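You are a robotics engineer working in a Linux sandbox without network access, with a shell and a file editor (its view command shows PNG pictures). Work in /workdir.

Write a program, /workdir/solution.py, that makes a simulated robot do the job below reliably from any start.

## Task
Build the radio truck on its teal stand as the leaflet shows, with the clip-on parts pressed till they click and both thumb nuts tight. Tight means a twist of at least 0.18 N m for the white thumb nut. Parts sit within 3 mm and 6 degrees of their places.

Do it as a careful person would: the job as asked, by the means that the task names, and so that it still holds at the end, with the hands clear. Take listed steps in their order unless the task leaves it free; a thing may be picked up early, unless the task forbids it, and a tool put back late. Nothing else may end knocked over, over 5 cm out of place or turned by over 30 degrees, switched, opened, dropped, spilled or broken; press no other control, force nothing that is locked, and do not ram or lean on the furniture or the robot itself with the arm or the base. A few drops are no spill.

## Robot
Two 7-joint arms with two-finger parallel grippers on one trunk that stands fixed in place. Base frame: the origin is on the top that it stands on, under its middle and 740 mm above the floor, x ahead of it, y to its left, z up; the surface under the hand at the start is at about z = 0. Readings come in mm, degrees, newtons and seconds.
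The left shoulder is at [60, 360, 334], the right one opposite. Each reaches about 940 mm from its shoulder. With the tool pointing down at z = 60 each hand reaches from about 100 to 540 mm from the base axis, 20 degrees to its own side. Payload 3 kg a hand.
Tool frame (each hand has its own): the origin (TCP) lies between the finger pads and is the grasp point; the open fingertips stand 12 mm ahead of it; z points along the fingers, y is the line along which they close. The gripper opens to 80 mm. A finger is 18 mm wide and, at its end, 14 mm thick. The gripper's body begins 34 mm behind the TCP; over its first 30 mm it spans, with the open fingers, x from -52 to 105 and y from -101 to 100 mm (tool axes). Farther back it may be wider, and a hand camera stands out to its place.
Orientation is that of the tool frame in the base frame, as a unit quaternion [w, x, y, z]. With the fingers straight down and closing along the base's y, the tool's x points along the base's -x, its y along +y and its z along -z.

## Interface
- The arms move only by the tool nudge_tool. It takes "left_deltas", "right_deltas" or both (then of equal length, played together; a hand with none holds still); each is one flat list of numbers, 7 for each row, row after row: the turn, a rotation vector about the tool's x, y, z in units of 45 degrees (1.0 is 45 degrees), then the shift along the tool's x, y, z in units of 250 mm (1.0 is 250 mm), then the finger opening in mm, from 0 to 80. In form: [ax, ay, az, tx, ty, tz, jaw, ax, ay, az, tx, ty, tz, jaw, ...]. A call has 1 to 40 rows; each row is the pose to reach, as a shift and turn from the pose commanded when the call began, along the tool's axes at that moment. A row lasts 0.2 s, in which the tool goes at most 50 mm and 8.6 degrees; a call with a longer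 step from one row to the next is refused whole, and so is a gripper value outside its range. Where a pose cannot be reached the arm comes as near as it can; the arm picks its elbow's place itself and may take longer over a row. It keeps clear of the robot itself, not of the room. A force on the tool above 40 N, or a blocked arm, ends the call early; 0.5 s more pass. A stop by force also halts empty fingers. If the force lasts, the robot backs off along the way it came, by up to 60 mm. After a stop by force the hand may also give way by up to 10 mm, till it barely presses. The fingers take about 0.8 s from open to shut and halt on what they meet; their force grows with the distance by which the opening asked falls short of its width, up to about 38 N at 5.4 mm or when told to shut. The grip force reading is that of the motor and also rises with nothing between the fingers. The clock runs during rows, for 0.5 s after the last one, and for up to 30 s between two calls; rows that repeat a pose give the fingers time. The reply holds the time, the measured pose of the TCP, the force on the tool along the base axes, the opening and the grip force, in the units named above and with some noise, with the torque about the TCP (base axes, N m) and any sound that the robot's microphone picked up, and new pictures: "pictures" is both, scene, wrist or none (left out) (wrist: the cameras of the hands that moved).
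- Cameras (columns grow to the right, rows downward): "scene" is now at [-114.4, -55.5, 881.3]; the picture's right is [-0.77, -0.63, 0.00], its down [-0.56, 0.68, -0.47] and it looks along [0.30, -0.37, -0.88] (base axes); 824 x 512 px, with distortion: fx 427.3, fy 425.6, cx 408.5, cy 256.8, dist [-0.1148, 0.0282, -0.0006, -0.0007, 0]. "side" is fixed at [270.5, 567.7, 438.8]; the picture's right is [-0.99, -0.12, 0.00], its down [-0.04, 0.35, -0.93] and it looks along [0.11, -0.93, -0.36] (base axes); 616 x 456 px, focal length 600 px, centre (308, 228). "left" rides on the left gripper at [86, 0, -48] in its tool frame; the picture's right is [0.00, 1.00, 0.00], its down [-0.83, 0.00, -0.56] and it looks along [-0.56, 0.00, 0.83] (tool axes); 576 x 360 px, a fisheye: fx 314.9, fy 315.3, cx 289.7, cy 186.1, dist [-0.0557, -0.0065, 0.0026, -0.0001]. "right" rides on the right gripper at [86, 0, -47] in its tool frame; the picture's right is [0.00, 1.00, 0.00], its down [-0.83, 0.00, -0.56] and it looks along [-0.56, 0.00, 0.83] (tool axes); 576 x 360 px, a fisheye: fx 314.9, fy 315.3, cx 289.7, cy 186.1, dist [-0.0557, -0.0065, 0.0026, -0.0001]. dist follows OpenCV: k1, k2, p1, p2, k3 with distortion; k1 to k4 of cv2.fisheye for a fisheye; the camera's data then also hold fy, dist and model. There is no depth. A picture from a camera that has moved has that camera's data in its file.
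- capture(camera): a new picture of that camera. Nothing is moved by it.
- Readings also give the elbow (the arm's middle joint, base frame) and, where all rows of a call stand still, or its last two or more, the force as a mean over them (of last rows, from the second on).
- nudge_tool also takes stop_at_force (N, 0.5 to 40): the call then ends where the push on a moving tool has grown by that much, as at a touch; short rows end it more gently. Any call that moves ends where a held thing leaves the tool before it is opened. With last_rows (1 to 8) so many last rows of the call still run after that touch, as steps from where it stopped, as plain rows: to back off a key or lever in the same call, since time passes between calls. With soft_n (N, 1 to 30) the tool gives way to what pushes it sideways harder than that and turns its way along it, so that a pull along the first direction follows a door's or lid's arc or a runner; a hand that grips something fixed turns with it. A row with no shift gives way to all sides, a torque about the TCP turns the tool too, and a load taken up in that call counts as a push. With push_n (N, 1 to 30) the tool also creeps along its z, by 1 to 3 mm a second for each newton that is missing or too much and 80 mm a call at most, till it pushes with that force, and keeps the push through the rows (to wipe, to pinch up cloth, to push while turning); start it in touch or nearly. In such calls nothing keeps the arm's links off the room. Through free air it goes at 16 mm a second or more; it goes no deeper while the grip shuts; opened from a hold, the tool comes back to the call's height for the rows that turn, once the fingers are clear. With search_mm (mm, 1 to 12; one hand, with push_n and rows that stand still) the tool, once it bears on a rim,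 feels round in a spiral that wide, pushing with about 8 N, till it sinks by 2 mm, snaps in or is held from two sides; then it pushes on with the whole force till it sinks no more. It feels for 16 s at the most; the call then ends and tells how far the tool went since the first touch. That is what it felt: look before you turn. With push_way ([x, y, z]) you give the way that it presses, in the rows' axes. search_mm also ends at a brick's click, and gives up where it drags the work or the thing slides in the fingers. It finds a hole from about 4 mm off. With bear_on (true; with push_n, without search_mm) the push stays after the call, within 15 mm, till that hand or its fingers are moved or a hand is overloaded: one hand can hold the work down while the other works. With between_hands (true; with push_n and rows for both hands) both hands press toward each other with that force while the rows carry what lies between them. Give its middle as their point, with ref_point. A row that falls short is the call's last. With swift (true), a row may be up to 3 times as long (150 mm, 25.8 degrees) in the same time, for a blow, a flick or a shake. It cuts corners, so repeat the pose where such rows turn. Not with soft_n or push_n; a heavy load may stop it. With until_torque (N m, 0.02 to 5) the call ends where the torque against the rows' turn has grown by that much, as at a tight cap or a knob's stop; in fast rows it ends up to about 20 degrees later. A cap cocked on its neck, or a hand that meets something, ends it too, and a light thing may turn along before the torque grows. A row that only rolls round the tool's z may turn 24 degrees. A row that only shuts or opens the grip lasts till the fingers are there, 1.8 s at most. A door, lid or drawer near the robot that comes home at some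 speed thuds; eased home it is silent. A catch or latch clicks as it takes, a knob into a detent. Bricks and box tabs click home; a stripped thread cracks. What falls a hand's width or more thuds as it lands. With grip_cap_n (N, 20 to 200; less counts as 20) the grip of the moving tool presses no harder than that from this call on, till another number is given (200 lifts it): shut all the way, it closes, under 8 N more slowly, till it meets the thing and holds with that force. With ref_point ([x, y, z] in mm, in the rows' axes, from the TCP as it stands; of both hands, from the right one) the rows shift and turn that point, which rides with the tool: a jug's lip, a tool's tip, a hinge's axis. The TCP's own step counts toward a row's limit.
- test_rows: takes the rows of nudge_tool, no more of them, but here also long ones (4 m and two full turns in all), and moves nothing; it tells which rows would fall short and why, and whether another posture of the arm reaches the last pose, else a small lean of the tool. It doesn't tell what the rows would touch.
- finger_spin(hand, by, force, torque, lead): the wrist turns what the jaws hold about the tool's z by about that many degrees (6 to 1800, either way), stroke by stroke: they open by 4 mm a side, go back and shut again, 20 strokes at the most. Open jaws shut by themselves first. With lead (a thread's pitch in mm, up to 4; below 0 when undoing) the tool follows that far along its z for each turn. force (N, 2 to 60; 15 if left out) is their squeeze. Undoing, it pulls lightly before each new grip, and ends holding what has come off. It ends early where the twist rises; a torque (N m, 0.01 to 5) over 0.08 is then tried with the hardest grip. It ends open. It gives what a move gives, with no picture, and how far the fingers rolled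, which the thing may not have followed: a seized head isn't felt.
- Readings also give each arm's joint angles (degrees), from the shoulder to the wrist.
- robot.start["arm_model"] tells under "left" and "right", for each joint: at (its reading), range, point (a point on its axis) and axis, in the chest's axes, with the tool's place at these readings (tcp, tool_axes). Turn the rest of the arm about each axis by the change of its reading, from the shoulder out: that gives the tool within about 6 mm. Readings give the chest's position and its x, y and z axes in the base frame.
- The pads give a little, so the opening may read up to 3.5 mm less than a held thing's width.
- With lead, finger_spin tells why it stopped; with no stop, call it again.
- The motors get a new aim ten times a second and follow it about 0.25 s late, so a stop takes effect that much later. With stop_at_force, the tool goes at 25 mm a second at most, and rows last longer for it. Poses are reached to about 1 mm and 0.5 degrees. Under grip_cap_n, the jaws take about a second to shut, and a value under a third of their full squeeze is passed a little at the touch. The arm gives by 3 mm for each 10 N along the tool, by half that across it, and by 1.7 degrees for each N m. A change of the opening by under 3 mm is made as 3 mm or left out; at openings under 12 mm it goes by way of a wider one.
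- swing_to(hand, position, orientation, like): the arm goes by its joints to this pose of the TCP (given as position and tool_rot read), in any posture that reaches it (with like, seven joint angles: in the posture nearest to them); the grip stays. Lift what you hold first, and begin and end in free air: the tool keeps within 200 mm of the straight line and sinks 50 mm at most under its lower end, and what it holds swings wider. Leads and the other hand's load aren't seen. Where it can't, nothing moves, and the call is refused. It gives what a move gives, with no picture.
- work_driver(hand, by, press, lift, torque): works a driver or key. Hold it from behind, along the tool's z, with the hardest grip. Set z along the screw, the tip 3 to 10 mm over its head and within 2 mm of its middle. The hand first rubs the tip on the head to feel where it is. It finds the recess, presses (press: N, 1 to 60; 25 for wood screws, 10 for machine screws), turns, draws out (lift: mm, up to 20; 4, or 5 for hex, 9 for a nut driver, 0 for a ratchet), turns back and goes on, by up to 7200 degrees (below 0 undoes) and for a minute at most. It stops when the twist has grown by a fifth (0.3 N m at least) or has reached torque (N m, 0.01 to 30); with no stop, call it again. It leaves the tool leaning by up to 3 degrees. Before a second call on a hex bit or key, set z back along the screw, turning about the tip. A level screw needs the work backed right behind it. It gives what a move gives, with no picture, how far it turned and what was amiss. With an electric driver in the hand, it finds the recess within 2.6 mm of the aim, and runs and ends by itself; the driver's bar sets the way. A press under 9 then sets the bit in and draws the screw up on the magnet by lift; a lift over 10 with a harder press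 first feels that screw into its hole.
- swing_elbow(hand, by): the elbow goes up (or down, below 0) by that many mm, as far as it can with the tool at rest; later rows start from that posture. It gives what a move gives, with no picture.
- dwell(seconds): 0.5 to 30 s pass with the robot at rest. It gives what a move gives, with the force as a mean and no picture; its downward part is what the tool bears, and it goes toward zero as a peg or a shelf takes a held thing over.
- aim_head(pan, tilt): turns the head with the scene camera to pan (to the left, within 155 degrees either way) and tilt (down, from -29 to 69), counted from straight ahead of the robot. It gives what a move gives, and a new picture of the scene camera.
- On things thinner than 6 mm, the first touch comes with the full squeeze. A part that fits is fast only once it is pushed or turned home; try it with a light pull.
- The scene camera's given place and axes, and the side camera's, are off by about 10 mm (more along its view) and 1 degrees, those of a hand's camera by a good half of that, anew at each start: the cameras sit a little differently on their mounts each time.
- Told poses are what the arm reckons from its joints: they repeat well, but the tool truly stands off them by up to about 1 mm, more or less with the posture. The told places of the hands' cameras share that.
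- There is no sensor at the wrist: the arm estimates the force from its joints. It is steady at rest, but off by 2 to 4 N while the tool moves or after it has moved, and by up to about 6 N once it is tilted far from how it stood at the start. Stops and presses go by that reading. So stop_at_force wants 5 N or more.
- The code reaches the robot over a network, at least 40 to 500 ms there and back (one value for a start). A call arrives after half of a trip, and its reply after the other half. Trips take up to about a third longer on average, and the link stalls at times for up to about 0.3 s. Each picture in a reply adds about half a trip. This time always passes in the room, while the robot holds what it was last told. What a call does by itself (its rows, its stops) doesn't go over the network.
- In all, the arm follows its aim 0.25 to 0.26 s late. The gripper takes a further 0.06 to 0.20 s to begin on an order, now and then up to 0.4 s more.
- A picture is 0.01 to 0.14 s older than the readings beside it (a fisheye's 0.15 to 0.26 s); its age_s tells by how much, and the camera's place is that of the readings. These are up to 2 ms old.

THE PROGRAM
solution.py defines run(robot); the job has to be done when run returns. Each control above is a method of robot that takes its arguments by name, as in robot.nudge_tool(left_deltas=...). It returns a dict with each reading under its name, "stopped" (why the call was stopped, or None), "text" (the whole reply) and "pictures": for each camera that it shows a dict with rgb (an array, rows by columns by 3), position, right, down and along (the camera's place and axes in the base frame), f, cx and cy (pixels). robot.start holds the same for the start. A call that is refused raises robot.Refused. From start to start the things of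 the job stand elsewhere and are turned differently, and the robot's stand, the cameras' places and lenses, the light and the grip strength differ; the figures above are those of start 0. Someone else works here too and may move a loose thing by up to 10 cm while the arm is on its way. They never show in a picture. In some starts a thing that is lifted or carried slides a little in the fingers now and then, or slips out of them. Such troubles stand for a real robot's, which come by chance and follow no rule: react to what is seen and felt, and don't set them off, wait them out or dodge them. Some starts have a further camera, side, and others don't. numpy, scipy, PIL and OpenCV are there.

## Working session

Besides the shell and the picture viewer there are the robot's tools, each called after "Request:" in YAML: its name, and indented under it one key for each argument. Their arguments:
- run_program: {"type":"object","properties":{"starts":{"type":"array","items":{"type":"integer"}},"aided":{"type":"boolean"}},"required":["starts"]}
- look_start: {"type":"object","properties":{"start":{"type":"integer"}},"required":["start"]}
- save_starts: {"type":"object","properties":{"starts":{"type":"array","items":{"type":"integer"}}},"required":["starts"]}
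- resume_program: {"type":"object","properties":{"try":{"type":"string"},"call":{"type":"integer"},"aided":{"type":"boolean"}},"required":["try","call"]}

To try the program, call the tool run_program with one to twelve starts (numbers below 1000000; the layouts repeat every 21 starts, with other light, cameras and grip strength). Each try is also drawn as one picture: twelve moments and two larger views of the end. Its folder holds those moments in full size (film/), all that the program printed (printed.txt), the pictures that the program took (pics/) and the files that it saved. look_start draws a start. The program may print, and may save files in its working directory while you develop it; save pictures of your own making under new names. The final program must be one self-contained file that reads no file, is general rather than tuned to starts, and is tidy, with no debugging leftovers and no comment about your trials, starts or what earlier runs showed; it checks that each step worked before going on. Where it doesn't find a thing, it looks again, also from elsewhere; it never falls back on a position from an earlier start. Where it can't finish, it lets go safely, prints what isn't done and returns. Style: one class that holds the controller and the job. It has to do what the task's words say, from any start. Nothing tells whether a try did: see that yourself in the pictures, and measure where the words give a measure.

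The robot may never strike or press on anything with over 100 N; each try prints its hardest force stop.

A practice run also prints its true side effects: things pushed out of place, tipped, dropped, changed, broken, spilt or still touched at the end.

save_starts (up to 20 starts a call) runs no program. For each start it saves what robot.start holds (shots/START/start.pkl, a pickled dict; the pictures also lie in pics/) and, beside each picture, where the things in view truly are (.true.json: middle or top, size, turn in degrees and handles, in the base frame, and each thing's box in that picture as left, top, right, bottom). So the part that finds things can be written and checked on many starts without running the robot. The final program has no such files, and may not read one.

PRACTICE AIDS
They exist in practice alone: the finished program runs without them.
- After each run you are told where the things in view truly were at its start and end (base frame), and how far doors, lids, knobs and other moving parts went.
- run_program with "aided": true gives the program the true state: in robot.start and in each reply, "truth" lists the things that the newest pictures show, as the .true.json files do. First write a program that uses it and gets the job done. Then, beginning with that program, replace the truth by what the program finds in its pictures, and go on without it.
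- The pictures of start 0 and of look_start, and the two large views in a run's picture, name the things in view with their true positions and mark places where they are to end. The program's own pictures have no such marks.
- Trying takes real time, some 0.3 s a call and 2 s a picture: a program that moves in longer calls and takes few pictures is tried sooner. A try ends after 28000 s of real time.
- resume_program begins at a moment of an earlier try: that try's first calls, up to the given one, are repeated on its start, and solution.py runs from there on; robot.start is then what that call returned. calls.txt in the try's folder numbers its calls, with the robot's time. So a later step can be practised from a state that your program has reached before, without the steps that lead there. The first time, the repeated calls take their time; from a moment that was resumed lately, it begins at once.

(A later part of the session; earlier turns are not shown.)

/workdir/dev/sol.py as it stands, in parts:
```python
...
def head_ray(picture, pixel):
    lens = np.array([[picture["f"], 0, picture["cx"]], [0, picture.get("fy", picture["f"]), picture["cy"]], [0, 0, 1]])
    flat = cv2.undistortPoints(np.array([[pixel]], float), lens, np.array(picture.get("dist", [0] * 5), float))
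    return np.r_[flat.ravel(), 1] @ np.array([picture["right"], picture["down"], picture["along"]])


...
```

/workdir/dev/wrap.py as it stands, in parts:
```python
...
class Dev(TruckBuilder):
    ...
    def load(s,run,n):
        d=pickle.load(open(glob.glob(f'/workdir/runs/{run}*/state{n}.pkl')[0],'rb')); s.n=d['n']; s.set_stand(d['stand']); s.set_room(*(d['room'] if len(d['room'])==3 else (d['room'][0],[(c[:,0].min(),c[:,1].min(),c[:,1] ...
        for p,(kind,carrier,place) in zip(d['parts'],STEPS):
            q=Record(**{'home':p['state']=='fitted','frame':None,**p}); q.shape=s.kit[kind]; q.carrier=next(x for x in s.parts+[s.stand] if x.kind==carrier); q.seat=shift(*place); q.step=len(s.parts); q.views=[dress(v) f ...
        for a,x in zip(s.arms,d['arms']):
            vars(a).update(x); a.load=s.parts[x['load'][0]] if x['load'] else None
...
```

View /workdir/runs/049_start1/pics/947_scene.png

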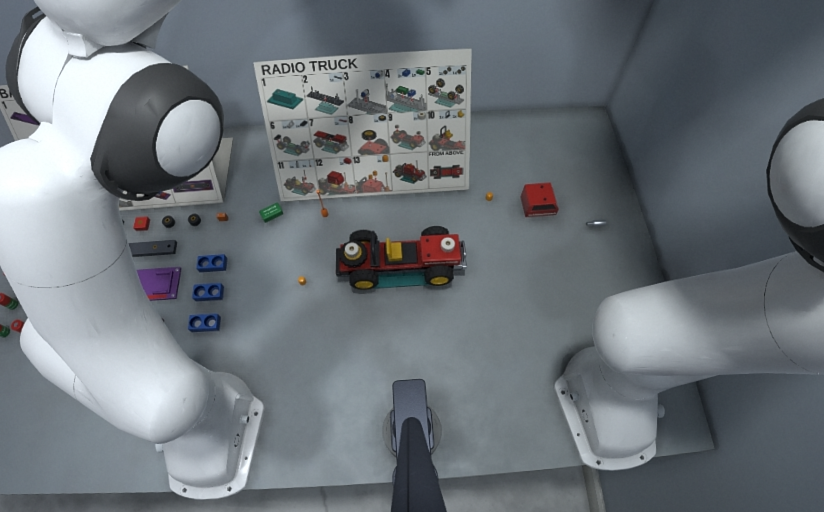

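```bash
cd /workdir && cat src/55_find.py src/60_plan.py
```

```text
    # ------------------------------------------------------------ keeping track of the parts

    def open_table(self, chart, border):
        points = np.dstack([chart.grid, np.full(chart.seen.shape, 5)])
        free = depths(self.easel, points.reshape(-1, 3)).min(1).reshape(chart.seen.shape) > 0
        return free & (points[..., 1] > self.wall - 10) & (points[..., 1] < border)

    def assign(self, chart, views, parts, border, tumbled):
        """Gives the lost parts the places at which the chart shows them."""
        kinds, allowed = [part.kind for part in parts], self.open_table(chart, border)
        for kind, frame, _ in find_parts(chart, views, self.kit, kinds, self.things(), allowed, tumbled):
            part = next(part for part in parts if part.kind == kind and part.state == "lost")
            part.frame, part.state = frame, "loose"
            part.views = best_views(views, apply(frame, part.shape.middle), 5)

    def take_stock(self):
        """Finds the wall, the leaflets and the parts."""
        views = self.look_round()
        x, y = self.stand.frame[:2, 3]
        chart = make_map(views, (-30, y - 620), (x + 340, y + 470))
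        self.set_room(find_wall(chart, y - 450) or self.wall, find_easels(chart, x + 150) or [(x + 170, -1500, 1500)], self.border)
        for step, (kind, carrier, place) in enumerate(STEPS):
            carrier = next(part for part in self.parts + [self.stand] if part.kind == carrier)
            self.parts.append(Record(kind=kind, shape=self.kit[kind], carrier=carrier, seat=shift(*place), step=step,
                                     state="lost", home=False, frame=None))
        self.assign(chart, views, self.parts, self.border - 15, False)

    def seek(self, part):
        """Looks for a lost part round where it was last seen, then all over the table. Tells whether it was found."""
        x, y = self.stand.frame[:2, 3]
        whole = np.array([-30, self.wall - 60]), np.array([x + 340, self.border + 220])
        areas = [(*whole, 340), (*whole, 260)]
        if part.frame is not None:
            middle = apply(part.frame, part.shape.middle)[:2]
            areas.insert(0, (middle - 125 - part.shape.radius, middle + 125 + part.shape.radius, 250))
        for low, high, distance in areas:
            cells, views = self.table_cells(low, high), []
            wanted = np.full(len(cells), 3.5)
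            for arm in sorted(self.arms, key=lambda arm: strain(norm((low + high) / 2 - arm.chain.points[0, :2]))):
                if np.maximum(wanted, 0).sum() > 0.3 * len(cells):
                    views += self.survey(arm, cells, wanted, distance)
            self.review(views)
            lost = [each for each in self.parts if each.state == "lost"]
            self.assign(make_map(views, low, high), views, lost, self.border + 220, True)
            self.note("seek", part.kind, len(views), [(each.kind, each.state) for each in lost])
            if part.state != "lost":
                return True
        return False

    def review(self, views):
        """Counts those loose parts as lost that the pictures should show and do not."""
        for part in self.parts:
            near = part.state == "loose" and best_views(views, apply(part.frame, part.shape.middle), 4)
            if near and support(near, part.shape, part.frame, self.things(part))[1] > 60:
                if merit_of(near, part.shape, settle(near, part.shape, part.frame, self.things(part)), self.things(part)) < 0.4:
                    part.state = "lost"

    def check_place(self, part, view):
        """Refits a loose part to a new picture. Tells whether it still lies about where it was thought to."""
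        others = self.things(part)
        if support([view], part.shape, part.frame, others)[1] < 15:
            return True
        frame = pin_down([view], part.shape, part.frame, others, 6)
        merit = merit_of([view], part.shape, frame, others)
        views = part.views + [view]
        if merit_of(part.views, part.shape, frame, others) > merit_of(part.views, part.shape, part.frame, others) - 0.25:
            frame = pin_down(views, part.shape, frame, others, 1.5)
        else:
            views = [view]
        self.note("place", part.kind, merit, untwist(inv(part.frame) @ frame), len(views))
        if merit < 0.4:
            return False
        part.frame, part.views = frame, views
        return True

    def check_grip(self, arm, view):
        """Refits the held part to a new picture, in case it has slid. Tells whether the picture bears the result out."""
        part, axes = arm.load, view.tool[:3, :3]
        offset = np.diag([1, 1 - SQUEEZES.get(part.kind, 0) / part.width, 1, 1]) @ inv(part.grip)
        slides = np.array([[x, 0, z] for x in range(-9, 10) for z in range(-5, 14)]) @ axes.T
        best = -np.inf, view.tool
        for angle in range(-24, 25, 3):
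            frame = view.tool @ turn("y", angle)
            points, tangents = seen_edges(view, part.shape, frame @ offset, most=200)
            scores = edge_support(view, points, tangents, 2.0, slides).sum(1) / (len(points) + 20) if len(points) else np.zeros(1)
            if scores.max() > best[0]:
                best = scores.max(), shift(*slides[scores.argmax()]) @ frame
        frames = [fit([view], [(part.shape, offset)], frame, (1.5, 0.5, 1, 0.7, 3, 0.7), axes, self.things(), (4, 3, 2, 2, 1.5))
                  for frame in (view.tool, best[1])]
        merits = [support([view], part.shape, frame @ offset, self.things(), 0.4)[0] for frame in frames]
        chosen = int(merits[1] > merits[0] + 0.1)
        self.note("grip", untwist(inv(view.tool) @ frames[chosen]), merits, "SLID" * chosen)
        part.grip = part.grip @ inv(frames[chosen]) @ view.tool
        return merits[chosen] > 0.15

    def locate(self, part, views):
        """The part's seat as the pictures show it, by its carrier and all that is clipped to that."""
        carrier = part.carrier
        group = [carrier] + [each for each in self.parts if each.home and each.carrier is carrier and each.kind in CLIPPED]
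        members = [(each.shape, each.seat if each is not carrier else np.eye(4)) for each in group]
        frame = fit(views, members, carrier.frame, (1.5, 1.5, 0.7, 0.3, 0.3, 0.7), others=self.things(*group))
        self.note("carrier", untwist(inv(carrier.frame) @ frame), support(views, carrier.shape, frame, self.things(carrier)))
        return frame @ part.seat

    def tipped(self, part, seat, view):
        """Whether the picture shows the truck tipped over the stand's edge toward the held part's seat."""
        side, correction = np.sign(part.seat[0, 3]) or 1, seat @ inv(self.seat_frame(part))
        view.blockers.append((part.shape, view.tool @ inv(part.grip)))
        scores = []
        for angle in np.arange(0, 8, 0.5) * side:
            edge = self.stand.frame @ shift(42 * side, 0, 33)
            truck = [(each.shape, correction @ edge @ turn("y", angle) @ inv(edge) @ each.frame)
                     for each in self.parts if each.state == "fitted"]
            scores.append(sum(np.prod(support([view], *member, truck[:index] + truck[index + 1:], 0.4))
                              for index, member in enumerate(truck)))
        self.note("tipped", np.round(scores[::2]).astype(int).tolist())
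        return max(scores[4:]) > 1.2 * max(scores[:3]) + 10

    def inspect(self, part, arm, views):
        """Looks at a part that has been let go on its seat, and notes whether it sits there, lies askew or is gone."""
        seat, part.frame = part.frame, self.seat_frame(part)
        others, seen = self.things(part), [self.look(arm)]
        view = seen[0]
        frame = fit(seen, [(part.shape, np.eye(4))], seat, (2, 2, 2, 2, 2, 3), others=others)
        self.note("inspect", part.kind, part.home, untwist(inv(seat) @ frame), support(seen, part.shape, frame, others, 0.4),
                  paint_support(seen, part.shape, frame, others))
        part.home = part.home or part.kind not in CLIPPED + ("nut",)

    # ------------------------------------------------------------ planning a move

    def approach(self, arm, frames, costs, load=None, neighbour=PARK, slant=np.zeros(2)):
        """The best way down to one of the tool frames: its index, cost, lowest posture and hovering posture; or None."""
        low, high = self.gauge(arm, None, True, neighbour), self.gauge(arm, load, False, neighbour)
        distances = norm((frames[:, :3, 3] - 207 * frames[:, :3, 2])[:, :2] - arm.chain.points[0, :2], axis=1)
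        for failed, frame in self.failures:
            alike = (norm(frames[:, :3, 3] - frame[:3, 3], axis=1) < 25) & ((frames * frame)[:, :3, :3].sum((1, 2)) > 2.8)
            costs = costs + 1.2 * alike * (failed is arm)
        chosen = np.flatnonzero(np.isfinite(costs) & (distances < 850))
        chosen = chosen[np.argsort(costs[chosen] + strain(distances[chosen]))[:24]]
        if len(chosen) == 0:
            return None
        joints, extra = self.postures(arm, frames[chosen], low)
        extra += costs[chosen, None]
        for goal, style in np.argwhere(np.isfinite(extra))[np.argsort(extra[np.isfinite(extra)])[:8]]:
            way = [shift(*rise * slant, rise) @ frames[chosen[goal]] for rise in range(15, 250, 15)]
            line, miss = follow(arm.chain, joints[goal, style], way)
            fine, (room, robot) = np.cumprod((miss < 0.5) & (np.minimum(*low(line)) > 6)), high(line)
            hovers = np.flatnonzero(fine * (room > 12) * (robot > min(5, robot[0] - 2)) * (np.arange(len(line)) > 2))
            if len(hovers):
                hover = line[hovers[(np.minimum(robot, 25) - np.arange(len(line)))[hovers].argmax()]]
                return Record(index=chosen[goal], goal=frames[chosen[goal]], cost=extra[goal, style], slant=slant,
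                              posture=joints[goal, style], hover=hover)
        return None

    def plan(self, part, starts, targets, things, lean=180, arms=None):
        """The cheapest way for an arm to take the part from one of the starts to one of the targets, or None.

        starts and targets are each frames and their costs; at the target the tool leans by at most lean."""
        holds, best = self.holds[part.kind], None
        picks, places = starts[0][:, None] @ holds.frames, targets[0][:, None] @ holds.frames
        extra = np.reshape(targets[1], (-1, 1)) + np.where(-places[..., 2, 2] < np.cos(np.radians(lean)), np.inf, 0)
        bounds = holds.costs + tilt_costs(picks).min(0) + (tilt_costs(places) + extra).min(0)
        middles = [(frames @ np.r_[part.shape.middle, 1])[:, :2] for frames in (starts[0], targets[0])]
        spans = [np.vstack([each - part.shape.radius, each + part.shape.radius]) for each in middles]
        there = make_relief(things, self.fixtures, spans[1])
        cornered = depths(self.mounts, np.c_[middles[0], np.full(len(starts[0]), 90)]).min(1).max() < 70
        for slant in np.array([(0, 0), (0, 0.8), (0, -0.8), (0.8, 0)])[:4 if cornered else 1]:
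            around = make_relief(things, self.fixtures, spans[0], slant)
            for bearing in dict.fromkeys(holds.bearings[np.argsort(bounds)[:np.isfinite(bounds).sum()]]):
                group = np.flatnonzero((holds.bearings == bearing) & np.isfinite(bounds))
                if best and bounds[group].min() + np.min(starts[1]) > best.cost - 0.4:
                    break
                taking, gaps = room_costs(around, picks[:, group], holds.widths[group], TAKING)
                taking += np.reshape(starts[1], (-1, 1))
                possible = np.isfinite(taking.min(0))
                group, taking, gaps = group[possible], taking[:, possible], gaps[:, possible]
                leaving, slacks = room_costs(there, places[:, group], holds.widths[group], LEAVING)
                leaving += extra[:, group]
                costs = holds.costs[group] + taking.min(0) + leaving.min(0)
                chosen = next((i for i in np.argsort(costs) if np.isfinite(costs[i]) and hold_fits(holds, group[i])), None)
                for arm in arms or self.arms if chosen is not None and not (best and costs[chosen] > best.cost - 0.2) else ():
                    index = group[chosen]
                    load = part.shape, inv(holds.frames[index])
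                    pick = self.approach(arm, picks[:, index], taking[:, chosen], load, slant=slant)
                    place = pick and self.approach(arm, places[:, index], leaving[:, chosen], load)
                    if place and not (best and holds.costs[index] + pick.cost + place.cost > best.cost):
                        best = Record(arm=arm, cost=holds.costs[index] + pick.cost + place.cost, pick=pick, place=place,
                                      start=starts[0][pick.index], target=targets[0][place.index],
                                      hold=holds.frames[index], width=holds.widths[index],
                                      gap=gaps[pick.index, chosen], slack=slacks[place.index, chosen])
            if best:
                break
        return best

    def seat_frame(self, part):
        carrier = part.carrier
        return (carrier.frame if carrier.state == "fitted" else self.seat_frame(carrier)) @ part.seat

    def things_then(self, part):
        """What else will stand about when the part's turn comes."""
        waiting = [each for each in self.parts[:part.step] if each.state != "fitted"]
        return self.things(part, *waiting) + [(each.shape, self.seat_frame(each)) for each in waiting]

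    def plan_fitting(self, part, starts=None):
        """The plan that takes the part straight to its seat when its turn comes, from where it lies or from one of the starts."""
        symmetries, seat = part.shape.symmetries, self.seat_frame(part)
        arms = [self.arms[int(seat[1, 3] < self.stand.frame[1, 3])]] if part.kind in OVERHANGING else self.arms
        lean = 2 if part.kind == "nut" else 66 if part.kind in CLIPPED else 26
        return self.plan(part, starts or (part.frame @ symmetries, 0), (seat @ symmetries, 0), self.things_then(part), lean, arms)

    def free_spots(self, part, pose, shunned=None):
        """Frames at which the part could rest in this pose on the best free spots of the table, and their costs."""
        x, y = self.stand.frame[:2, 3]
        things = self.things(part) + [(each.shape, self.seat_frame(each)) for each in self.parts if each.state != "fitted"]
        spots = np.mgrid[130:x + 170:15, max(self.wall + 80, y - 480):self.border - 30:15].reshape(2, -1).T
        relief = make_relief(things, self.fixtures, spots)
        low, tall = (cv2.distanceTransform((relief.widened[0] < height).astype(np.uint8), cv2.DIST_L2, 3) for height in (2, 44))
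        turns = spins("z", 12) @ pose
        points = thinned_points(part.shape.skin, 8) @ turns[:, :3, :3].transpose(0, 2, 1) + turns[:, None, :3, 3]
        cells = (spots[:, None, None] + points[..., :2] - relief.low).astype(int)
        room, high = low[cells[..., 0], cells[..., 1]].min(2), points[..., 2].max() > 44
        costs = np.where(room > 9, 2 * np.maximum(0, 1 - room / (70 if high else 35)) ** 2, np.inf)
        costs += (np.maximum(0, 1 - tall[tuple((spots - relief.low).astype(int).T)] / 125)
                  + norm(spots - part.frame[:2, 3], axis=1) / 1500)[:, None]
        if shunned:
            costs[norm(spots - apply(shunned.frame, shunned.shape.middle)[:2], axis=1) < (140 if high else 80)] = np.inf
        left, right = (strain(norm(spots - arm.chain.points[0, :2], axis=1)) for arm in self.arms)
        free, chosen = costs.min(1), []
        for strains in [left + right, left, left + right, right] * 3:
            if np.isfinite(free.min()):
                chosen.append((free + 2 * strains).argmin())
                free[norm(spots - spots[chosen[-1]], axis=1) < 60] = np.inf
        pairs = [(spot, yaw) for spot in chosen for yaw in range(12) if costs[spot, yaw] < costs[spot].min() + 1]
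        return (np.reshape([shift(*spots[spot]) @ turns[yaw] for spot, yaw in pairs], (-1, 4, 4)),
                np.array([costs[pair] for pair in pairs]))

    def plan_setting(self, part, starts, frames, costs, things):
        """The plan that sets the part down at one of the frames; one that is being turned over may be let go leaning."""
        turned = (starts[0][0] @ part.shape.symmetries)[:, 2, :3] @ frames[0, 2, :3] < 0.8
        leans = [0, -12, 12, -28, 28][:1 if not turned.all() else 5 if part.shape.centre[2] < 10 else 3]
        targets = np.concatenate([frames @ turn("y", lean) for lean in leans])
        targets[:, 2, 3] = -(targets[:, 2, :3] @ part.shape.corners.T).min(1)
        plan = self.plan(part, starts, (targets, np.add.outer(np.abs(leans) / 15, costs).ravel()), things)
        if plan:
            plan.rest = frames[plan.place.index % len(frames)]
        return plan

    def plan_next(self, part, frames, costs):
        """The plan that would follow if the part rested at the best of the frames: to its seat, or else to stand it up."""
        plan = self.plan_fitting(part, (frames, costs))
        if plan or (frames[0] @ part.shape.symmetries)[:, 2, 2].max() > 0.9:
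            return plan
        stands, extra = self.free_spots(part, part.shape.templates[0].pose)
        return len(stands) and self.plan_setting(part, (frames, costs), stands[::2], extra[::2] + 2, self.things_then(part))

    def plan_shift(self, part, shunned=None):
        """A plan that puts the part on a free spot, upright if it can, from where its way is easier; or None.

        Its "after" is the cost of the move that would follow."""
        here, things, found = (part.frame @ part.shape.symmetries, 0), self.things(part), []
        poses = [template.pose for template in part.shape.templates]
        now = max(range(len(poses)), key=lambda index: (here[0][:, 2, :3] @ poses[index][2, :3]).max())
        quarters = [index for index, pose in enumerate(poses) if abs(pose[2, 2]) < 0.3 and poses[now][2, 2] < -0.5]
        for index in dict.fromkeys([now] * int(part.kind in UNSTEADY and poses[now][2, 2] > -0.5) + [0] + quarters + [now]):
            frames, costs = self.free_spots(part, poses[index], shunned)
            for attempt in range(5):
                if len(frames) == 0:
                    break
                after = self.plan_next(part, frames, costs) if index == now and attempt < 4 else None
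                chosen = [after.pick.index] if after else np.arange(len(frames))
                plan = self.plan_setting(part, here, frames[chosen], costs[chosen], things)
                if plan:
                    after = after or self.plan_next(part, plan.rest[None], 0)
                    plan.after = after.cost - costs[chosen][0] * (len(chosen) == 1) if after else 20
                    if after:
                        return plan
                    found.append(plan)
                elif not after:
                    break
                tried = (plan.rest if plan else frames[chosen[0]])[:2, 3]
                rest = norm(frames[:, :2, 3] - tried, axis=1) > 40
                frames, costs = frames[rest], costs[rest]
        return min(found, key=lambda plan: plan.cost, default=None)

    def blocker(self, part):
        """A loose part that leaves the hand too little room at this one, or None."""
        here = part.frame @ part.shape.symmetries, 0
        tree, gaps = cKDTree(apply(part.frame, part.shape.skin)[:, :2]), []
        others = [each for each in self.parts if each.state == "loose" and each is not part]
        for each in others:
            points = apply(each.frame, each.shape.skin)
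            gaps.append((tree.query(points[:, :2])[0] / np.where(points[:, 2] > 42, 130, 45)).min())
        near = [others[index] for index in np.argsort(gaps) if gaps[index] < 1]
        if not self.plan(part, here, (here[0], 0), self.things(part, *near)):
            return None
        return next((each for each in near if self.plan(part, here, (here[0], 0), self.things(part, each))), near[0] if near else None)

    def truck_distance(self, part):
        """How far the part lies from the outline of the finished truck."""
        points = abs(apply(inv(self.stand.frame) @ part.frame, part.shape.skin)[:, :2]) - [128, 54]
        return norm(np.maximum(points, 0), axis=1).min()
```

```bash
cd /workdir && cat src/70_handle.py src/75_seat.py src/80_job.py; cat dev/wrap.py; cat runs/049_start1/pics/947_scene.json; ls shots | head -30
```

```text
    # ------------------------------------------------------------ taking and leaving parts

    def take(self, part, plan):
        """Looks at the part again, grips it as planned and lifts it. Tells whether it hangs in the hand."""
        arm, opening = plan.arm, plan.width + 2 * plan.gap
        part.frame = plan.start
        if not self.hover(arm, plan.pick):
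            return False
        arm.jaw = opening
        for height, options in ((40, {}), (0, {"stop_at_force": 12})):
            if not self.check_place(part, self.look(arm)):
                part.state = "lost"
                return False
            goal = part.frame @ plan.hold
            if max(np.divide(apart(plan.pick.goal, goal), (4, 10))) > 1:
                return False
            if not self.glide(arm, shift(*height * arm.slant, height) @ goal, rest=2, **options):
                return self.shun(arm, plan.pick)
        squeeze = SQUEEZES.get(part.kind, 0)
        width = self.set_jaw(arm, plan.width - squeeze if squeeze else 0)
        miss = untwist(inv(goal) @ self.tool(arm))
        self.note("shut", width, plan.width, self.state[arm.name + "_grasp_force"], miss)
        if abs(width - plan.width + max(squeeze, 1)) > 3 or self.state[arm.name + "_grasp_force"] < 1.5:
            self.set_jaw(arm, opening)
            part.views = []
            return self.shun(arm, plan.pick)
        part.grip, part.width = plan.hold @ twist(miss * [1, 0, 1, 0, 1, 0]), plan.width
        part.state, part.home, arm.load = "held", False, part
        self.retreat(arm)
        return True

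    def let_go(self, arm, slack, state, frame):
        part, arm.load = arm.load, None
        part.frame, part.state, part.views = frame, state, []
        self.set_jaw(arm, part.width + 2 * slack)
        self.retreat(arm)

    def set_down(self, arm, goal, slack, frame):
        """Lowers the held part till it bears on the table, at the goal at the latest, and leaves it there."""
        self.glide(arm, shift(*25 * arm.slant, 25) @ goal, stop_at_force=20)
        self.glide(arm, shift(z=-0.5) @ goal, rest=2, stop_at_force=9)
        self.let_go(arm, slack, "loose", frame)

    def put_back(self, plan):
        """Returns the held part to where it was taken from."""
        if self.hover(plan.arm, plan.pick):
            self.set_down(plan.arm, plan.pick.goal, plan.gap, plan.start)

    def carry(self, plan):
        """Brings the held part over its planned place. If that fails, or the part has slid far, puts it back."""
        if self.hover(plan.arm, plan.place) and self.check_grip(plan.arm, self.look(plan.arm)):
            distance, angle = apart(plan.arm.load.grip, plan.hold)
            if distance < 5 and angle < 9:
                return True
        self.put_back(plan)
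        return False

    def move(self, part, plan):
        if self.take(part, plan) and self.carry(plan):
            self.set_down(plan.arm, plan.target @ part.grip, plan.slack, plan.rest)

    # ------------------------------------------------------------ pressing

    def plan_touch(self, arm, place, presses, neighbour=PARK, shunned=None):
        """How the arm best rests its fingertips on one of the points given in the place's frame, or None.

        If a point is shunned, the hand leaves room round it for the other one."""
        frames, openings = touch_frames(presses)
        frames = place @ frames
        relief = make_relief(self.things(), self.fixtures, frames[:, :2, 3])
        costs = room_costs(relief, shift(z=3) @ frames, openings, TOUCHING)[0]
        if shunned is not None:
            points = PALM @ frames[:, :3, :3].transpose(0, 2, 1) + frames[:, None, :3, 3]
            wrists = frames[:, :3, 3] - 207 * frames[:, :3, 2]
            costs += (np.maximum(0, 90 - norm(points[..., :2] - shunned[:2], axis=2).min(1))
                      + np.maximum(0, 175 - norm(wrists[:, :2] - shunned[:2], axis=1)) / 3) / 30
        plan = self.approach(arm, frames, costs, neighbour=neighbour)
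        if plan:
            plan.arm, plan.frame, plan.opening = arm, inv(place) @ plan.goal, openings[plan.index]
        return plan

    def far_post(self, part):
        return (-90 * np.sign(part.seat[0, 3]), 0, 64.5), 3, 0

    def plan_steadying(self, part, arm, posture):
        """How the other hand holds the far end of the chassis down while the arm stands in this posture."""
        return self.plan_touch(self.other(arm), part.carrier.frame, [self.far_post(part)], posture)

    def reach_down(self, plan, goal):
        """Brings the hovering hand's fingertips just over the spot that they are to press."""
        self.set_jaw(plan.arm, plan.opening)
        return (self.glide(plan.arm, shift(z=12) @ goal) and self.glide(plan.arm, shift(z=2) @ goal, rest=2, stop_at_force=12)
                or self.shun(plan.arm, plan))

    def push(self, goals, force, radius):
        """Pushes each (arm, frame) down with about that force, by aiming as far under it as the arms give, and eases off.

        With a radius, the first hand circles before, to find the studs."""
        ramp = [shift(z=-depth) for depth in np.r_[np.arange(0, GIVE * force, 1.5), [GIVE * force] * 3]]
        circles = [shift(z=0.8) @ step for step in spiral(radius)]
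        ways = [(arm, [step @ goal for step in ([np.eye(4)] * len(circles) if index else circles) + ramp])
                for index, (arm, goal) in enumerate(goals)]
        self.play(ways, stop_at_force=min(force + 6, 39))
        self.note("pushed", *[x for arm, goal in goals for x in (self.tool(arm)[:3, 3] - goal[:3, 3], self.force(arm))])
        self.play([(arm, list(between(arm.aim, shift(z=0.5) @ goal, (0.3, 0.6, 1, 1)))) for arm, goal in goals])

    def press(self, part, arm, goal, force, radius=0):
        """Presses the part home with the arm, whose tool is then at the goal, holding the chassis down if it would tip.

        Tells whether it could be pressed at all."""
        goals, helper = [(arm, goal)], self.other(arm)
        if part.kind in OUTBOARD:
            plan = self.plan_steadying(part, arm, self.joints(arm))
            if not (plan and self.hover_beside(helper, plan) and self.reach_down(plan, plan.goal)):
                self.park(helper)
                return False
            goals.append((helper, plan.goal))
        self.push(goals, force, radius)
        self.park(helper)
        return True

    def plan_thumbing(self, part):
        plans = []
        for arm in self.arms:
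            post = apply(part.carrier.frame, self.far_post(part)[0]) if part.kind in OUTBOARD else None
            plan = self.plan_touch(arm, part.frame, PRESSES[part.kind], shunned=post)
            if plan and post is not None:
                helper = self.plan_steadying(part, arm, plan.posture)
                plan.cost += helper.cost if helper else np.inf
            plans += [plan] if plan and np.isfinite(plan.cost) else []
        return min(plans, key=lambda plan: plan.cost, default=None)

    def thumb(self, part):
        """Presses a part that rests on its seat home with the fingertips; if it does not click, it is to be taken off again."""
        plan, clicks = self.plan_thumbing(part), self.clicks()
        if plan and self.hover(plan.arm, plan):
            self.note("thumb", part.kind, plan.arm.name, plan.cost, untwist(plan.frame @ inv(DOWN)), plan.opening)
            goal = self.locate(part, [self.look(plan.arm)]) @ plan.frame
            for force, radius in ((26, 0), (32, 2)) if self.reach_down(plan, goal) else ():
                if self.clicks() == clicks:
                    self.press(part, plan.arm, goal, force, radius)
            self.retreat(plan.arm)
        part.home = self.clicks() > clicks
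        if not part.home:
            part.state = "loose"

    # ------------------------------------------------------------ seating parts

    def preview(self, part, plan):
        """Pictures of the seat taken with the empty hand from where it will bring the part, which would hide it."""
        arm, views = plan.arm, []
        if part.kind in HIDING and self.hover(arm, plan.place):
            arm.jaw = plan.width + 2 * plan.slack
            for height in (60, 30, 15):
                self.glide(arm, shift(z=height + ENTRIES.get(part.kind, 4)) @ plan.place.goal)
                views.append(self.look(arm))
        return views

    def align(self, arm, heights, views):
        """Brings the held part down over its seat in stages, looking at both. Gives the seat as it was seen, or None."""
        part = arm.load
        for height in heights:
            view = self.look(arm)
            if not self.check_grip(arm, view):
                return None
            view.blockers.append((part.shape, view.tool @ inv(part.grip)))
            views.append(view)
            seat = self.locate(part, views)
            if not self.glide(arm, shift(z=height) @ seat @ part.grip, rest=2, **{"stop_at_force": 10} if height < 20 else {}):
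                return None
        return seat

    def lower(self, arm, seat, height):
        """Lets the held part down to this height over its seat, circling where it catches. Tells whether it got there."""
        part = arm.load
        for stage in dict.fromkeys((max(height, ENTRIES.get(part.kind, 4) - 6), height)):
            goal = shift(z=stage) @ seat @ part.grip
            for radius in (1.5, 2.8, 0):
                self.glide(arm, goal, pace=3, rest=2, stop_at_force=6)
                caught = self.tool(arm)[2, 3] - goal[2, 3]
                self.note("lower", stage, caught, self.force(arm))
                if caught < 1.5:
                    break
                if not radius:
                    return False
                self.play([(arm, [shift(z=caught - 1.3) @ step @ goal for step in spiral(radius)])], stop_at_force=15)
            if stage > 3 and self.tipped(part, seat, self.look(arm)):
                return False
        return True

    def tighten(self, arm, part, seat):
        """Spins the nut, which is between the fingers on its thread, down till it is tight."""
        arm.load, part.frame, part.state, turns = None, seat, "fitted", 0
        for torque in (0.25, 0.25, 0.25, 0.25, 0.2):
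            reply = self.call("finger_spin", hand=arm.name, by=720, force=20, torque=torque, lead=PITCH)
            arm.aim, arm.jaw = self.tool(arm), self.state[arm.name + "_gripper_width"]
            turns += reply["fingers rolled"] / 360
            self.note("spin", turns, untwist(inv(seat) @ arm.aim)[:3])
            if reply["stopped"]:
                part.home = "twist" in reply["stopped"]
                break
            centre = apply(seat, part.grip[:3, 3]) + [0, 0, max(0, THREAD - turns * PITCH)]
            self.glide(arm, shift(*centre - arm.aim[:3, 3]) @ arm.aim, rest=2)
        self.set_jaw(arm, part.width + 14)
        self.retreat(arm)

    def deliver(self, part, plan, views):
        """Seats the part that hangs over its place, presses or screws it home if it can, and lets go."""
        arm, entry, clicks = plan.arm, ENTRIES.get(part.kind, 4), self.clicks()
        part.grip = part.shape.symmetries[plan.place.index] @ part.grip
        for radius in (0, 1.5, 2.5):
            seat = self.align(arm, (entry + 25, entry + 7, entry + 2)[bool(radius):], views)
            if seat is None:
                break
            if part.kind in CLIPPED:
                self.glide(arm, shift(z=2) @ seat @ part.grip, pace=2, rest=2, stop_at_force=8)
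                pressed = self.press(part, arm, shift(z=1.2) @ seat @ part.grip, 24 + 2 * radius, radius)
                part.home = self.clicks() > clicks
                seated = part.home or not (pressed or part.kind in OVERHANGING)
            else:
                part.home = False
                seated = self.lower(arm, seat, THREAD if part.kind == "nut" else 2 if part.kind in SQUEEZES else 0)
            if seated:
                if part.kind == "nut":
                    self.tighten(arm, part, seat)
                else:
                    self.let_go(arm, plan.slack, "fitted", seat)
                return self.inspect(part, arm, views)
            self.glide(arm, shift(z=entry + 12) @ seat @ part.grip, pace=6)
        self.shun(arm, plan.place)
        return self.put_back(plan)

    # ------------------------------------------------------------ the job

    def shift_aside(self, part, better_than=np.inf, shunned=None):
        """Moves the part to a better spot, or else one that blocks it. Tells whether anything was tried."""
        plan = self.plan_shift(part, shunned)
        if plan is None:
            other = better_than == np.inf and not shunned and self.blocker(part)
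            return bool(other) and self.shift_aside(other, shunned=part)
        if plan.after > better_than:
            return False
        self.note("shift", part.kind, plan.arm.name, plan.cost, plan.after, plan.rest[:2, 3])
        self.attempt(self.move, part, plan)
        return True

    def ready(self, part):
        """Shifts parts till this one can go straight to its seat, and gives the plan for that, or None."""
        for _ in range(6):
            if part.state == "lost" and not self.seek(part):
                return None
            plan = self.plan_fitting(part)
            if (plan and plan.cost < 2.6) or not self.shift_aside(part, plan.cost - 0.8 if plan else np.inf):
                return plan
        return None

    def clear_site(self):
        """Moves away the parts that the truck would cover or hem in."""
        for part in sorted(self.parts[1:], key=lambda each: each.state == "loose" and -apply(each.frame, each.shape.corners)[:, 2].max()):
            for _ in range(4):
                if part.state != "loose" or self.truck_distance(part) > 110:
                    break
                plan = self.plan_fitting(part) if self.truck_distance(part) > (70 if part.kind == "aerial" else 12) else None
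                if plan and plan.cost < 3:
                    break
                before = part.frame
                if not self.shift_aside(part, plan.cost - 0.8 if plan else np.inf) or apart(before, part.frame)[0] > 30:
                    break

    def choose_twin(self, part):
        """Of two like parts that are still to be fitted, makes the handier one the part."""
        twin = next((each for each in self.parts[part.step + 1:] if each.kind == part.kind), None)
        if twin and twin.state == part.state == "loose":
            costs = []
            for _ in range(2):
                costs.append(sum(plan.cost if plan else 6 for plan in map(self.plan_fitting, (part, twin))))
                if len(costs) == 1 or costs[1] > costs[0]:
                    part.frame, part.views, twin.frame, twin.views = twin.frame, twin.views, part.frame, part.views

    def attempt(self, action, *arguments):
        """Carries an action out; if a part slips out of the fingers on the way, says so and draws the hands back."""
        try:
            action(*arguments)
        except InterruptedError as slip:
            print(slip)
            for arm in self.arms:
                self.retreat(arm)

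    def advance(self, part):
        """Does what is next for a part that is not yet home."""
        if part.state == "fitted":
            return self.thumb(part)
        self.choose_twin(part)
        plan = self.ready(part)
        if plan:
            self.note("==", part.kind, plan.arm.name, plan.cost, untwist(plan.hold @ inv(DOWN)).round().astype(int).tolist(),
                      plan.gap, plan.slack, [int(np.degrees(np.arccos(-way.goal[2, 2]))) for way in (plan.pick, plan.place)])
            views = self.preview(part, plan)
            if self.take(part, plan) and self.carry(plan):
                self.deliver(part, plan, views)

    def fit_part(self, part):
        """Tells whether the part could be brought home."""
        for _ in range(8):
            if not part.home:
                self.attempt(self.advance, part)
        return part.home

    def build(self):
        if not self.find_stand():
            print("The teal stand is not in sight, so nothing is built.")
            return
        self.take_stock()
        for part in self.parts:
            if part.state == "lost":
                self.seek(part)
        self.clear_site()
        self.assemble()

    def assemble(self):
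        done = all(self.fit_part(part) for part in self.parts)
        for arm in self.arms:
            self.park(arm)
        print("The truck is built." if done else "Not fitted: " + ", ".join(part.kind for part in self.parts if not part.home))


def run(robot):
    TruckBuilder(robot).build()
"development wrapper: logs calls and pictures"
from sol import *
import pickle,time,traceback,copy,glob
np.set_printoptions(suppress=True,precision=2,linewidth=200)
def strip(v):
    return Record(**{k:x for k,x in vars(v).items() if k not in('smooth','fields')})
def dress(v):
    v.smooth=cv2.GaussianBlur(v.rgb.astype(np.float32),(0,0),0.6); v.fields={}; return v
def fmt(x):
    if isinstance(x,(float,np.floating)): return '%.2f'%x
    if isinstance(x,(tuple,list,np.ndarray)): return '['+' '.join(('%.1f'%y if len(x)>2 else fmt(y)) if isinstance(y,(float,np.floating)) else fmt(y) for y in x)+']'
    return str(x)
class Dev(TruckBuilder):
    quiet=()
    def __init__(s,robot):
        s.t0=time.time(); s.n=0; s.trace=[]; s.truth=[]; s.views=[]
        if 'left' not in robot.start.get('pictures',{}) or 'right' not in robot.start['pictures']: robot.start['pictures']=pickle.load(open('/workdir/shots/0/start.pkl','rb'))['pictures']
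        super().__init__(robot)
    def note(s,*a):
        if a[0] not in s.quiet: print(s.n,*map(fmt,a))
    def call(s,control,**k):
        try: r=super().call(control,**k)
        except InterruptedError:
            s.n+=1; print(s.n,'  SLIP',s.state['stopped'],[l for l in s.state['text'].splitlines() if l.startswith('heard')]); raise
        except s.robot.Refused as e:
            s.trace.append('x'); s.refusals=getattr(s,'refusals',0)+1; print('  refused',control,k.get('hand'),str(e)[:150]); raise
        s.n+=1; s.trace.append(control[0] if k.get('pictures','none')=='none' else 'P')
        if r.get('truth'): s.truth=r['truth']
        if r['stopped']: print(s.n,'  stopped',r['stopped'][:95].replace('stopped in row','row').replace('the force on the tool changed by as much as was asked','touch').split(';')[0])
        for l in r['text'].splitlines():
            if l.startswith('heard'): print(s.n,'  ',l)
        return r
    def arrived(s,arm,goal):
        ok=super().arrived(arm,goal)
        if not ok and not s.state['stopped']: s.note('  short',arm.name,s.tool(arm)[:3,3],s.tool(arm)[:3,3]-goal[:3,3],apart(s.tool(arm),goal)[1],s.joints(arm).round().astype(int).tolist(),[l[l.find('('):][:90] for l in s.state['text'].splitlines() if 'short' in l or 'reach' in l][:1])
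        return ok
    def set_room(s,*a): s.room=a; super().set_room(*a)
    def look(s,arm):
        v=super().look(arm); v.hand=arm.name; v.n=s.n; w=strip(v)
        w.things=[(p.kind,p.frame.copy() if p.state!='held' else s.tool([a for a in s.arms if a.load is p][0])@inv(p.grip),p.state) for p in s.parts+[s.stand] if p.state!='lost']
        s.views.append(w); return v
    def save(s):
        parts=[{k:(x if k!='views' else [strip(v) for v in x]) for k,x in vars(p).items() if k not in('shape','carrier')} for p in s.parts]
        arms=[dict(top=a.top,slant=a.slant,jaw=a.jaw,correction=a.correction,aim=a.aim,camera=a.camera,load=[i for i,p in enumerate(s.parts) if p is a.load]) for a in s.arms]
        pickle.dump(dict(n=s.n,parts=parts,arms=arms,stand=s.stand.frame,room=s.room,extra=getattr(s,'extra',None)),open('state%d.pkl'%s.n,'wb'))
    def load(s,run,n):
        d=pickle.load(open(glob.glob(f'/workdir/runs/{run}*/state{n}.pkl')[0],'rb')); s.n=d['n']; s.set_stand(d['stand']); s.set_room(*(d['room'] if len(d['room'])==3 else (d['room'][0],[(c[:,0].min(),c[:,1].min(),c[:,1].max()) for c in d['room'][2].corners.reshape(-1,8,3)],d['room'][1]))); s.extra=d['extra']
        for p,(kind,carrier,place) in zip(d['parts'],STEPS):
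            q=Record(**{'home':p['state']=='fitted','frame':None,**p}); q.shape=s.kit[kind]; q.carrier=next(x for x in s.parts+[s.stand] if x.kind==carrier); q.seat=shift(*place); q.step=len(s.parts); q.views=[dress(v) for v in p.get('views',[])]; s.parts.append(q)
        for a,x in zip(s.arms,d['arms']):
            vars(a).update(x); a.load=s.parts[x['load'][0]] if x['load'] else None
    def fit_part(s,p):
        if p.home: return True
        s.save(); s.note('--',p.kind,'%.0fs'%(time.time()-s.t0)); return super().fit_part(p)
    def finish(s):
        pickle.dump(s.views,open('views.pkl','wb')); print('calls',s.n,'%.0f s'%(time.time()-s.t0))
    def part(s,kind,i=0): return [p for p in s.parts if p.kind==kind][i]
    def force(s,arm): return np.array(s.state[arm.name+'_contact_force'],float)
def runner(body,cls=Dev):
    def run(robot):
        b=cls(robot)
        try: body(b)
        except Exception: print(traceback.format_exc()[-900:])
        b.finish()
    return run
{"position": [-89.0, -4.2, 880.6], "right": [-0.0584, -0.9983, 0.0], "down": [-0.8836, 0.0517, -0.4654], "along": [0.4646, -0.0271, -0.8851], "f": 478.7, "cx": 408.5, "cy": 256.8, "fy": 476.8, "dist": [-0.1148, 0.0282, -0.0006, -0.0007, 0], "model": "radial", "age_s": 0.035}0
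1
10
11
12
13
14
15
16
17
18
19
2
3
4
5
6
7
8
9
```

```bash
cd /workdir && cat src/30_vision.py; cat > /tmp/bw.py <<'E'
import sys; sys.path.insert(0,'/workdir/dev')
from sol import *
import json
p=json.load(open('runs/049_start1/pics/947_scene.json'))
for px in [(607,107),(480,111),(232,125),(715,450),(300,490)]:
    w=head_ray(p,np.array(px,float)); e=np.array(p['position']); print(px,(e+w*(0-e[2])/w[2]).round())
E
python3 /tmp/bw.py; grep -n "849\|848\|847" runs/048_start1/calls.txt | cut -c1-300
```

```text
# ---------------------------------------------------------------- pictures

def grey_of(rgb):
    """The colour that the grey table has in a picture."""
    pixels = rgb[::4, ::4].reshape(-1, 3) + np.float32(1)
    shares = pixels / pixels.mean(1, keepdims=True)
    plain = np.ptp(shares, axis=1) <= max(0.45, np.percentile(np.ptp(shares, axis=1), 20))
    return np.median(shares[plain], 0) * np.median(pixels[plain])


def make_view(picture, correction):
    """A picture with its lens and its camera's frame, as told and as corrected."""
    told = shift(*picture["position"])
    u, _, v = np.linalg.svd(np.array([picture["right"], picture["down"], picture["along"]], float).T)
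    told[:3, :3] = u @ v
    rgb = np.asarray(picture["rgb"])
    smooth = cv2.GaussianBlur(rgb.astype(np.float32), (0, 0), 0.6)
    return Record(rgb=rgb, smooth=smooth, grey=grey_of(rgb), told=told, frame=told @ correction, blockers=[], fields={},
                  focal=np.array([picture["f"], picture.get("fy", picture["f"])]),
                  centre=np.array([picture["cx"], picture["cy"]]), bend=np.array(picture["dist"], float))


def bent(view, angle):
    k, square = view.bend, angle * angle
    return 1 + square * (k[0] + square * (k[1] + square * (k[2] + square * k[3])))


def project(view, points):
    """Pixels of points in a hand camera's fisheye picture."""
    local = (points - view.frame[:3, 3]) @ view.frame[:3, :3]
    radius = np.hypot(local[..., 0], local[..., 1]) + 1e-9
    angle = np.minimum(np.arctan2(radius, local[..., 2]), 1.45)
    return local[..., :2] * (angle * bent(view, angle) / radius)[..., None] * view.focal + view.centre


def rays(view, pixels):
    flat = (np.asarray(pixels, float) - view.centre) / view.focal
    radius = norm(flat, axis=-1) + 1e-9
    angle = radius
    for _ in range(10):
        angle = radius / bent(view, angle)
    local = np.concatenate([flat * (np.sin(angle) / radius)[..., None], np.cos(angle)[..., None]], -1)
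    return local @ view.frame[:3, :3].T


def on_level(view, pixels, height):
    ways = rays(view, pixels)
    return view.frame[:3, 3] + ways * ((height - view.frame[2, 3]) / ways[..., 2:])


def in_picture(view, pixels, margin=3):
    height, width = view.rgb.shape[:2]
    x, y = abs(pixels[..., 0] - width / 2), abs(pixels[..., 1] - height / 2)
    return (x < width / 2 - margin) & (y < height / 2 - margin) & (x * x + y * y < (0.545 * width - margin) ** 2)


def sample(image, pixels):
    pixels = np.asarray(pixels, np.float32)
    flat = pixels.reshape(-1, pixels.shape[-2], 2)
    values = cv2.remap(image, flat[..., 0], flat[..., 1], cv2.INTER_LINEAR, borderMode=cv2.BORDER_REPLICATE)
    return values.reshape(pixels.shape[:-1] + image.shape[2:])


def seen_edges(view, shape, frame, others=(), most=700):
    """The shape's edges that this picture shows past the fingers and the other (shape, frame) pairs."""
    eye = view.frame[:3, 3]
    points, tangents = outline(shape, frame, eye, most)
    keep = np.flatnonzero(in_picture(view, project(view, points), 5))
    for other, place in list(view.blockers) + list(others):
        keep = keep[~hidden(other, place, points[keep], eye)]
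    return points[keep], tangents[keep]


def find_edges(view, points, tangents, reach):
    """For each edge point: pixels to the picture's nearest edge, how sure that is, and pixels per mm of motion."""
    pixels = project(view, points)
    along = unit(project(view, points + 0.1 * tangents) - pixels)
    across = along[:, ::-1] * [-1, 1]
    gain = np.stack([((project(view, points + 0.05 * way) - pixels) * across).sum(1) / 0.05 for way in np.eye(3)], 1)
    steps = np.arange(-reach - 1, reach + 1.01, 0.5)
    line = pixels[:, None] + across[:, None] * steps[:, None]
    profile = sum(sample(view.smooth, line + k * along[:, None]) for k in (-1.2, 0, 1.2)) / 3
    slope = norm(profile[:, 2:] - profile[:, :-2], axis=2)
    middle = slope[:, 1:-1]
    merit = np.sqrt(middle) * (middle >= slope[:, :-2]) * (middle >= slope[:, 2:]) * np.exp(-(steps[2:-2] / reach) ** 2)
    best, rows = merit.argmax(1) + 1, np.arange(len(points))
    before, peak, after = slope[rows, best - 1], slope[rows, best], slope[rows, best + 1]
    offset = steps[best + 1] + 0.25 * (before - after) / np.minimum(before - 2 * peak + after, -1e-6)
    found = (merit.max(1) > 0) & in_picture(view, pixels, reach + 2)
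    return np.where(found, offset, 0), found * peak ** 2 / (peak ** 2 + 49), gain


def robust_step(slopes, offsets, weights, stiffness, pull, reach):
    """Least-squares step that discounts stray edges and is held back by a prior."""
    step = np.zeros(slopes.shape[1])
    for _ in range(6):
        weight = weights / (1 + ((offsets - slopes @ step) / max(0.5, reach / 4)) ** 2) ** 2
        step = np.linalg.solve(slopes.T @ (slopes * weight[:, None]) + stiffness,
                               slopes.T @ (weight * offsets) + stiffness @ pull)
    return step


def fit(views, members, frame, spread, axes=np.eye(3), others=(), reaches=(5, 3, 2, 2, 1.5)):
    """Moves a rigid group of (shape, offset) members till its edges lie on the pictures' edges.

    spread says how far the frame may be off, in shifts along and turns about the given axes."""
    basis = np.kron(np.eye(2), axes)
    stiffness = 3 * basis @ np.diag(np.array(spread, float) ** -2) @ basis.T
    start, edges = frame, []
    for index, reach in enumerate(reaches):
        if index % 2 == 0:
            edges = []
            for view in views:
                for shape, offset in members:
                    rest = [(s, frame @ o) for s, o in members if o is not offset] + list(others)
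                    points, tangents = seen_edges(view, shape, frame @ offset, rest)
                    if len(points):
                        edges.append((view, apply(inv(frame), points), tangents @ frame[:3, :3]))
        if not edges:
            return frame
        rows = []
        for view, points, tangents in edges:
            points = apply(frame, points)
            zoom = np.clip(230 / norm(points.mean(0) - view.frame[:3, 3]), 1, max(1, reach / 2))
            offsets, weights, gain = find_edges(view, points, tangents @ frame[:3, :3].T, round(2 * reach * zoom) / 2)
            rows.append(np.c_[gain, np.radians(np.cross(points - frame[:3, 3], gain)), offsets, weights])
        rows = np.vstack(rows)
        pull = np.r_[start[:3, 3] - frame[:3, 3], untwist(start @ inv(frame))[3:]]
        frame = moved(frame, robust_step(rows[:, :6], rows[:, 6], rows[:, 7], stiffness, pull, reach))
    return frame


def edge_field(image, floor=1.5):
    """Per pixel, how surely a thin edge passes, as a vector at twice the angle of its normal."""
    dx, dy = cv2.Sobel(image, cv2.CV_32F, 1, 0, scale=1 / 8), cv2.Sobel(image, cv2.CV_32F, 0, 1, scale=1 / 8)
    mix = np.full((1, 3), 1 / 3, np.float32)
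    xx, yy, xy = (cv2.GaussianBlur(cv2.transform(a * b, mix), (0, 0), 0.7) for a, b in ((dx, dx), (dy, dy), (dx, dy)))
    vectors = cv2.merge([xx - yy, 2 * xy])
    energy = cv2.magnitude(xx - yy, 2 * xy) + 1e-6
    slope = np.sqrt(energy)
    ridge = np.maximum(slope - 0.8 * cv2.GaussianBlur(slope, (0, 0), 3), 0) ** 2
    noise = max(0.5, floor * float(np.median(slope[::3, ::3]))) ** 2
    return vectors * (ridge / (ridge + noise) / energy)[..., None]


def field_of(view, blur=0.0):
    if blur not in view.fields:
        view.fields[blur] = cv2.GaussianBlur(field_of(view), (0, 0), blur) if blur else edge_field(view.smooth)
    return view.fields[blur]


def edge_support(view, points, tangents, blur=0.0, shifts=np.zeros((1, 3))):
    """For each shift and edge point, how well the picture bears that edge out (-1 to 1)."""
    along = unit(project(view, points + 0.1 * tangents) - project(view, points))
    wanted = np.c_[along[:, 1] ** 2 - along[:, 0] ** 2, -2 * along[:, 0] * along[:, 1]].astype(np.float32)
    pixels = project(view, points + shifts[:, None])
    return np.einsum("spk,pk->sp", sample(field_of(view, blur), pixels), wanted) * in_picture(view, pixels)


def support(views, shape, frame, others=(), slack=0):
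    """The share of the shape's visible edges that the pictures bear out within the slack, and how many points that rests on."""
    shifts = slack * np.vstack([np.zeros(3), np.eye(3), -np.eye(3)])[:7 if slack else 1]
    values = [edge_support(view, *edges, shifts=shifts).max(0) for view in views
              for edges in [seen_edges(view, shape, frame, others, 400)] if len(edges[0])]
    return (float(np.concatenate(values).mean()), sum(map(len, values))) if values else (0.0, 0)


def search(views, shape, frame, span, turns, others=(), step=1.5):
    """The best fitting frame among level shifts within the span and the given turns about the vertical."""
    line = np.arange(-span, span + 0.01, step)
    shifts = np.array([[x, y, 0] for x in line for y in line])
    middle = shift(*apply(frame, shape.middle))
    best = -np.inf, frame
    for angle in turns:
        place = middle @ turn("z", angle) @ inv(middle) @ frame
        total = np.zeros(len(shifts))
        for view in views:
            points, tangents = seen_edges(view, shape, place, others, 220)
            if len(points):
                blur = round(0.9 * step * view.focal[0] / norm(middle[:3, 3] - view.frame[:3, 3])) / 2
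                total += edge_support(view, points, tangents, blur, shifts).sum(1) / (len(points) + 20)
        if total.max() > best[0]:
            best = total.max(), shift(*shifts[total.argmax()]) @ place
    return best[1]



def teal_blob(rgb):
    """The pixels of the largest teal patch."""
    hue, colourful, bright = cv2.split(cv2.cvtColor(np.ascontiguousarray(rgb), cv2.COLOR_RGB2HSV))
    mask = ((abs(hue.astype(int) - 90) < 12) & (colourful > 85) & (bright > 20)).astype(np.uint8)
    count, labels, stats, _ = cv2.connectedComponentsWithStats(cv2.morphologyEx(mask, cv2.MORPH_OPEN, np.ones((3, 3))))
    return np.argwhere(labels == 1 + stats[1:, 4].argmax())[:, ::-1] if count > 1 else np.zeros((0, 2))


def head_ray(picture, pixel):
    lens = np.array([[picture["f"], 0, picture["cx"]], [0, picture.get("fy", picture["f"]), picture["cy"]], [0, 0, 1]])
    flat = cv2.undistortPoints(np.array([[pixel]], float), lens, np.array(picture.get("dist", [0] * 5), float))
    return np.r_[flat.ravel(), 1] @ np.array([picture["right"], picture["down"], picture["along"]])


def rough_mount(views, stand):
    """The camera's correction and the stand's frame that match the stand's teal outline in the pictures."""
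    ways = np.array([[np.cos(angle), np.sin(angle)] for angle in np.arange(16) * np.pi / 8])
    blobs = [teal_blob(view.rgb) for view in views]
    extents = [(blob @ ways.T).max(0) for blob in blobs]
    middle = np.median([on_level(view, blob.mean(0), 12) for view, blob in zip(views, blobs)], 0)

    def misfit(values):
        corners = apply(shift(*values[6:8]) @ turn("z", values[8]), stand.corners[:16])
        for view in views:
            view.frame = view.told @ twist(values)
        misses = [(project(view, corners) @ ways.T).max(0) - extent for view, extent in zip(views, extents)]
        return np.concatenate(misses + [values[:3] / 8, values[3:6]])

    best = min((least_squares(misfit, np.r_[np.zeros(6), middle[:2], yaw], loss="soft_l1") for yaw in (-150, -90, -30)),
               key=lambda result: result.cost).x
    return twist(best), shift(*best[6:8]) @ turn("z", best[8])


def fit_mount(views, shape, frame, correction, reaches=(6, 4, 3, 2, 2, 1.5)):
    """Refines the camera's correction and an upright shape's frame together, on the shape's edges."""
    stiffness = 3 * np.diag(np.array([6, 6, 6, 1, 1, 1, 20, 20, 0.5, 10.0]) ** -2)
    for reach in reaches:
        rows = []
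        for view in views:
            view.frame = view.told @ correction
            points, tangents = seen_edges(view, shape, frame)
            offsets, weights, gain = find_edges(view, points, tangents, reach)
            axes, turning = view.frame[:3, :3], np.radians(np.cross(points - view.frame[:3, 3], gain))
            yawing = np.radians(np.cross(points - frame[:3, 3], gain))[:, 2]
            rows.append(np.c_[-gain @ axes, -turning @ axes, gain, yawing, offsets, weights])
        rows, pull = np.vstack(rows), np.r_[-untwist(correction), 0, 0, -frame[2, 3], 0]
        step = robust_step(rows[:, :10], rows[:, 10], rows[:, 11], stiffness, pull, reach)
        correction, frame = correction @ twist(step), moved(frame, np.r_[step[6:9], 0, 0, step[9]])
    for view in views:
        view.frame = view.told @ correction
    return correction, frame
(607, 107) [ 782. -569.    0.]
(480, 111) [ 778. -235.    0.]
(232, 125) [772. 387.   0.]
(715, 450) [ -55. -562.    0.]
(300, 490) [-65. 179.   0.]
418:418 848.5 s nudge_tool
419:419 849.9 s nudge_tool
767:767 1847.4 s nudge_tool
768:768 1848.9 s nudge_tool
847:847 2012.3 s swing_to
848:848 2014.7 s swing_to
849:849 2016.9 s swing_to
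```

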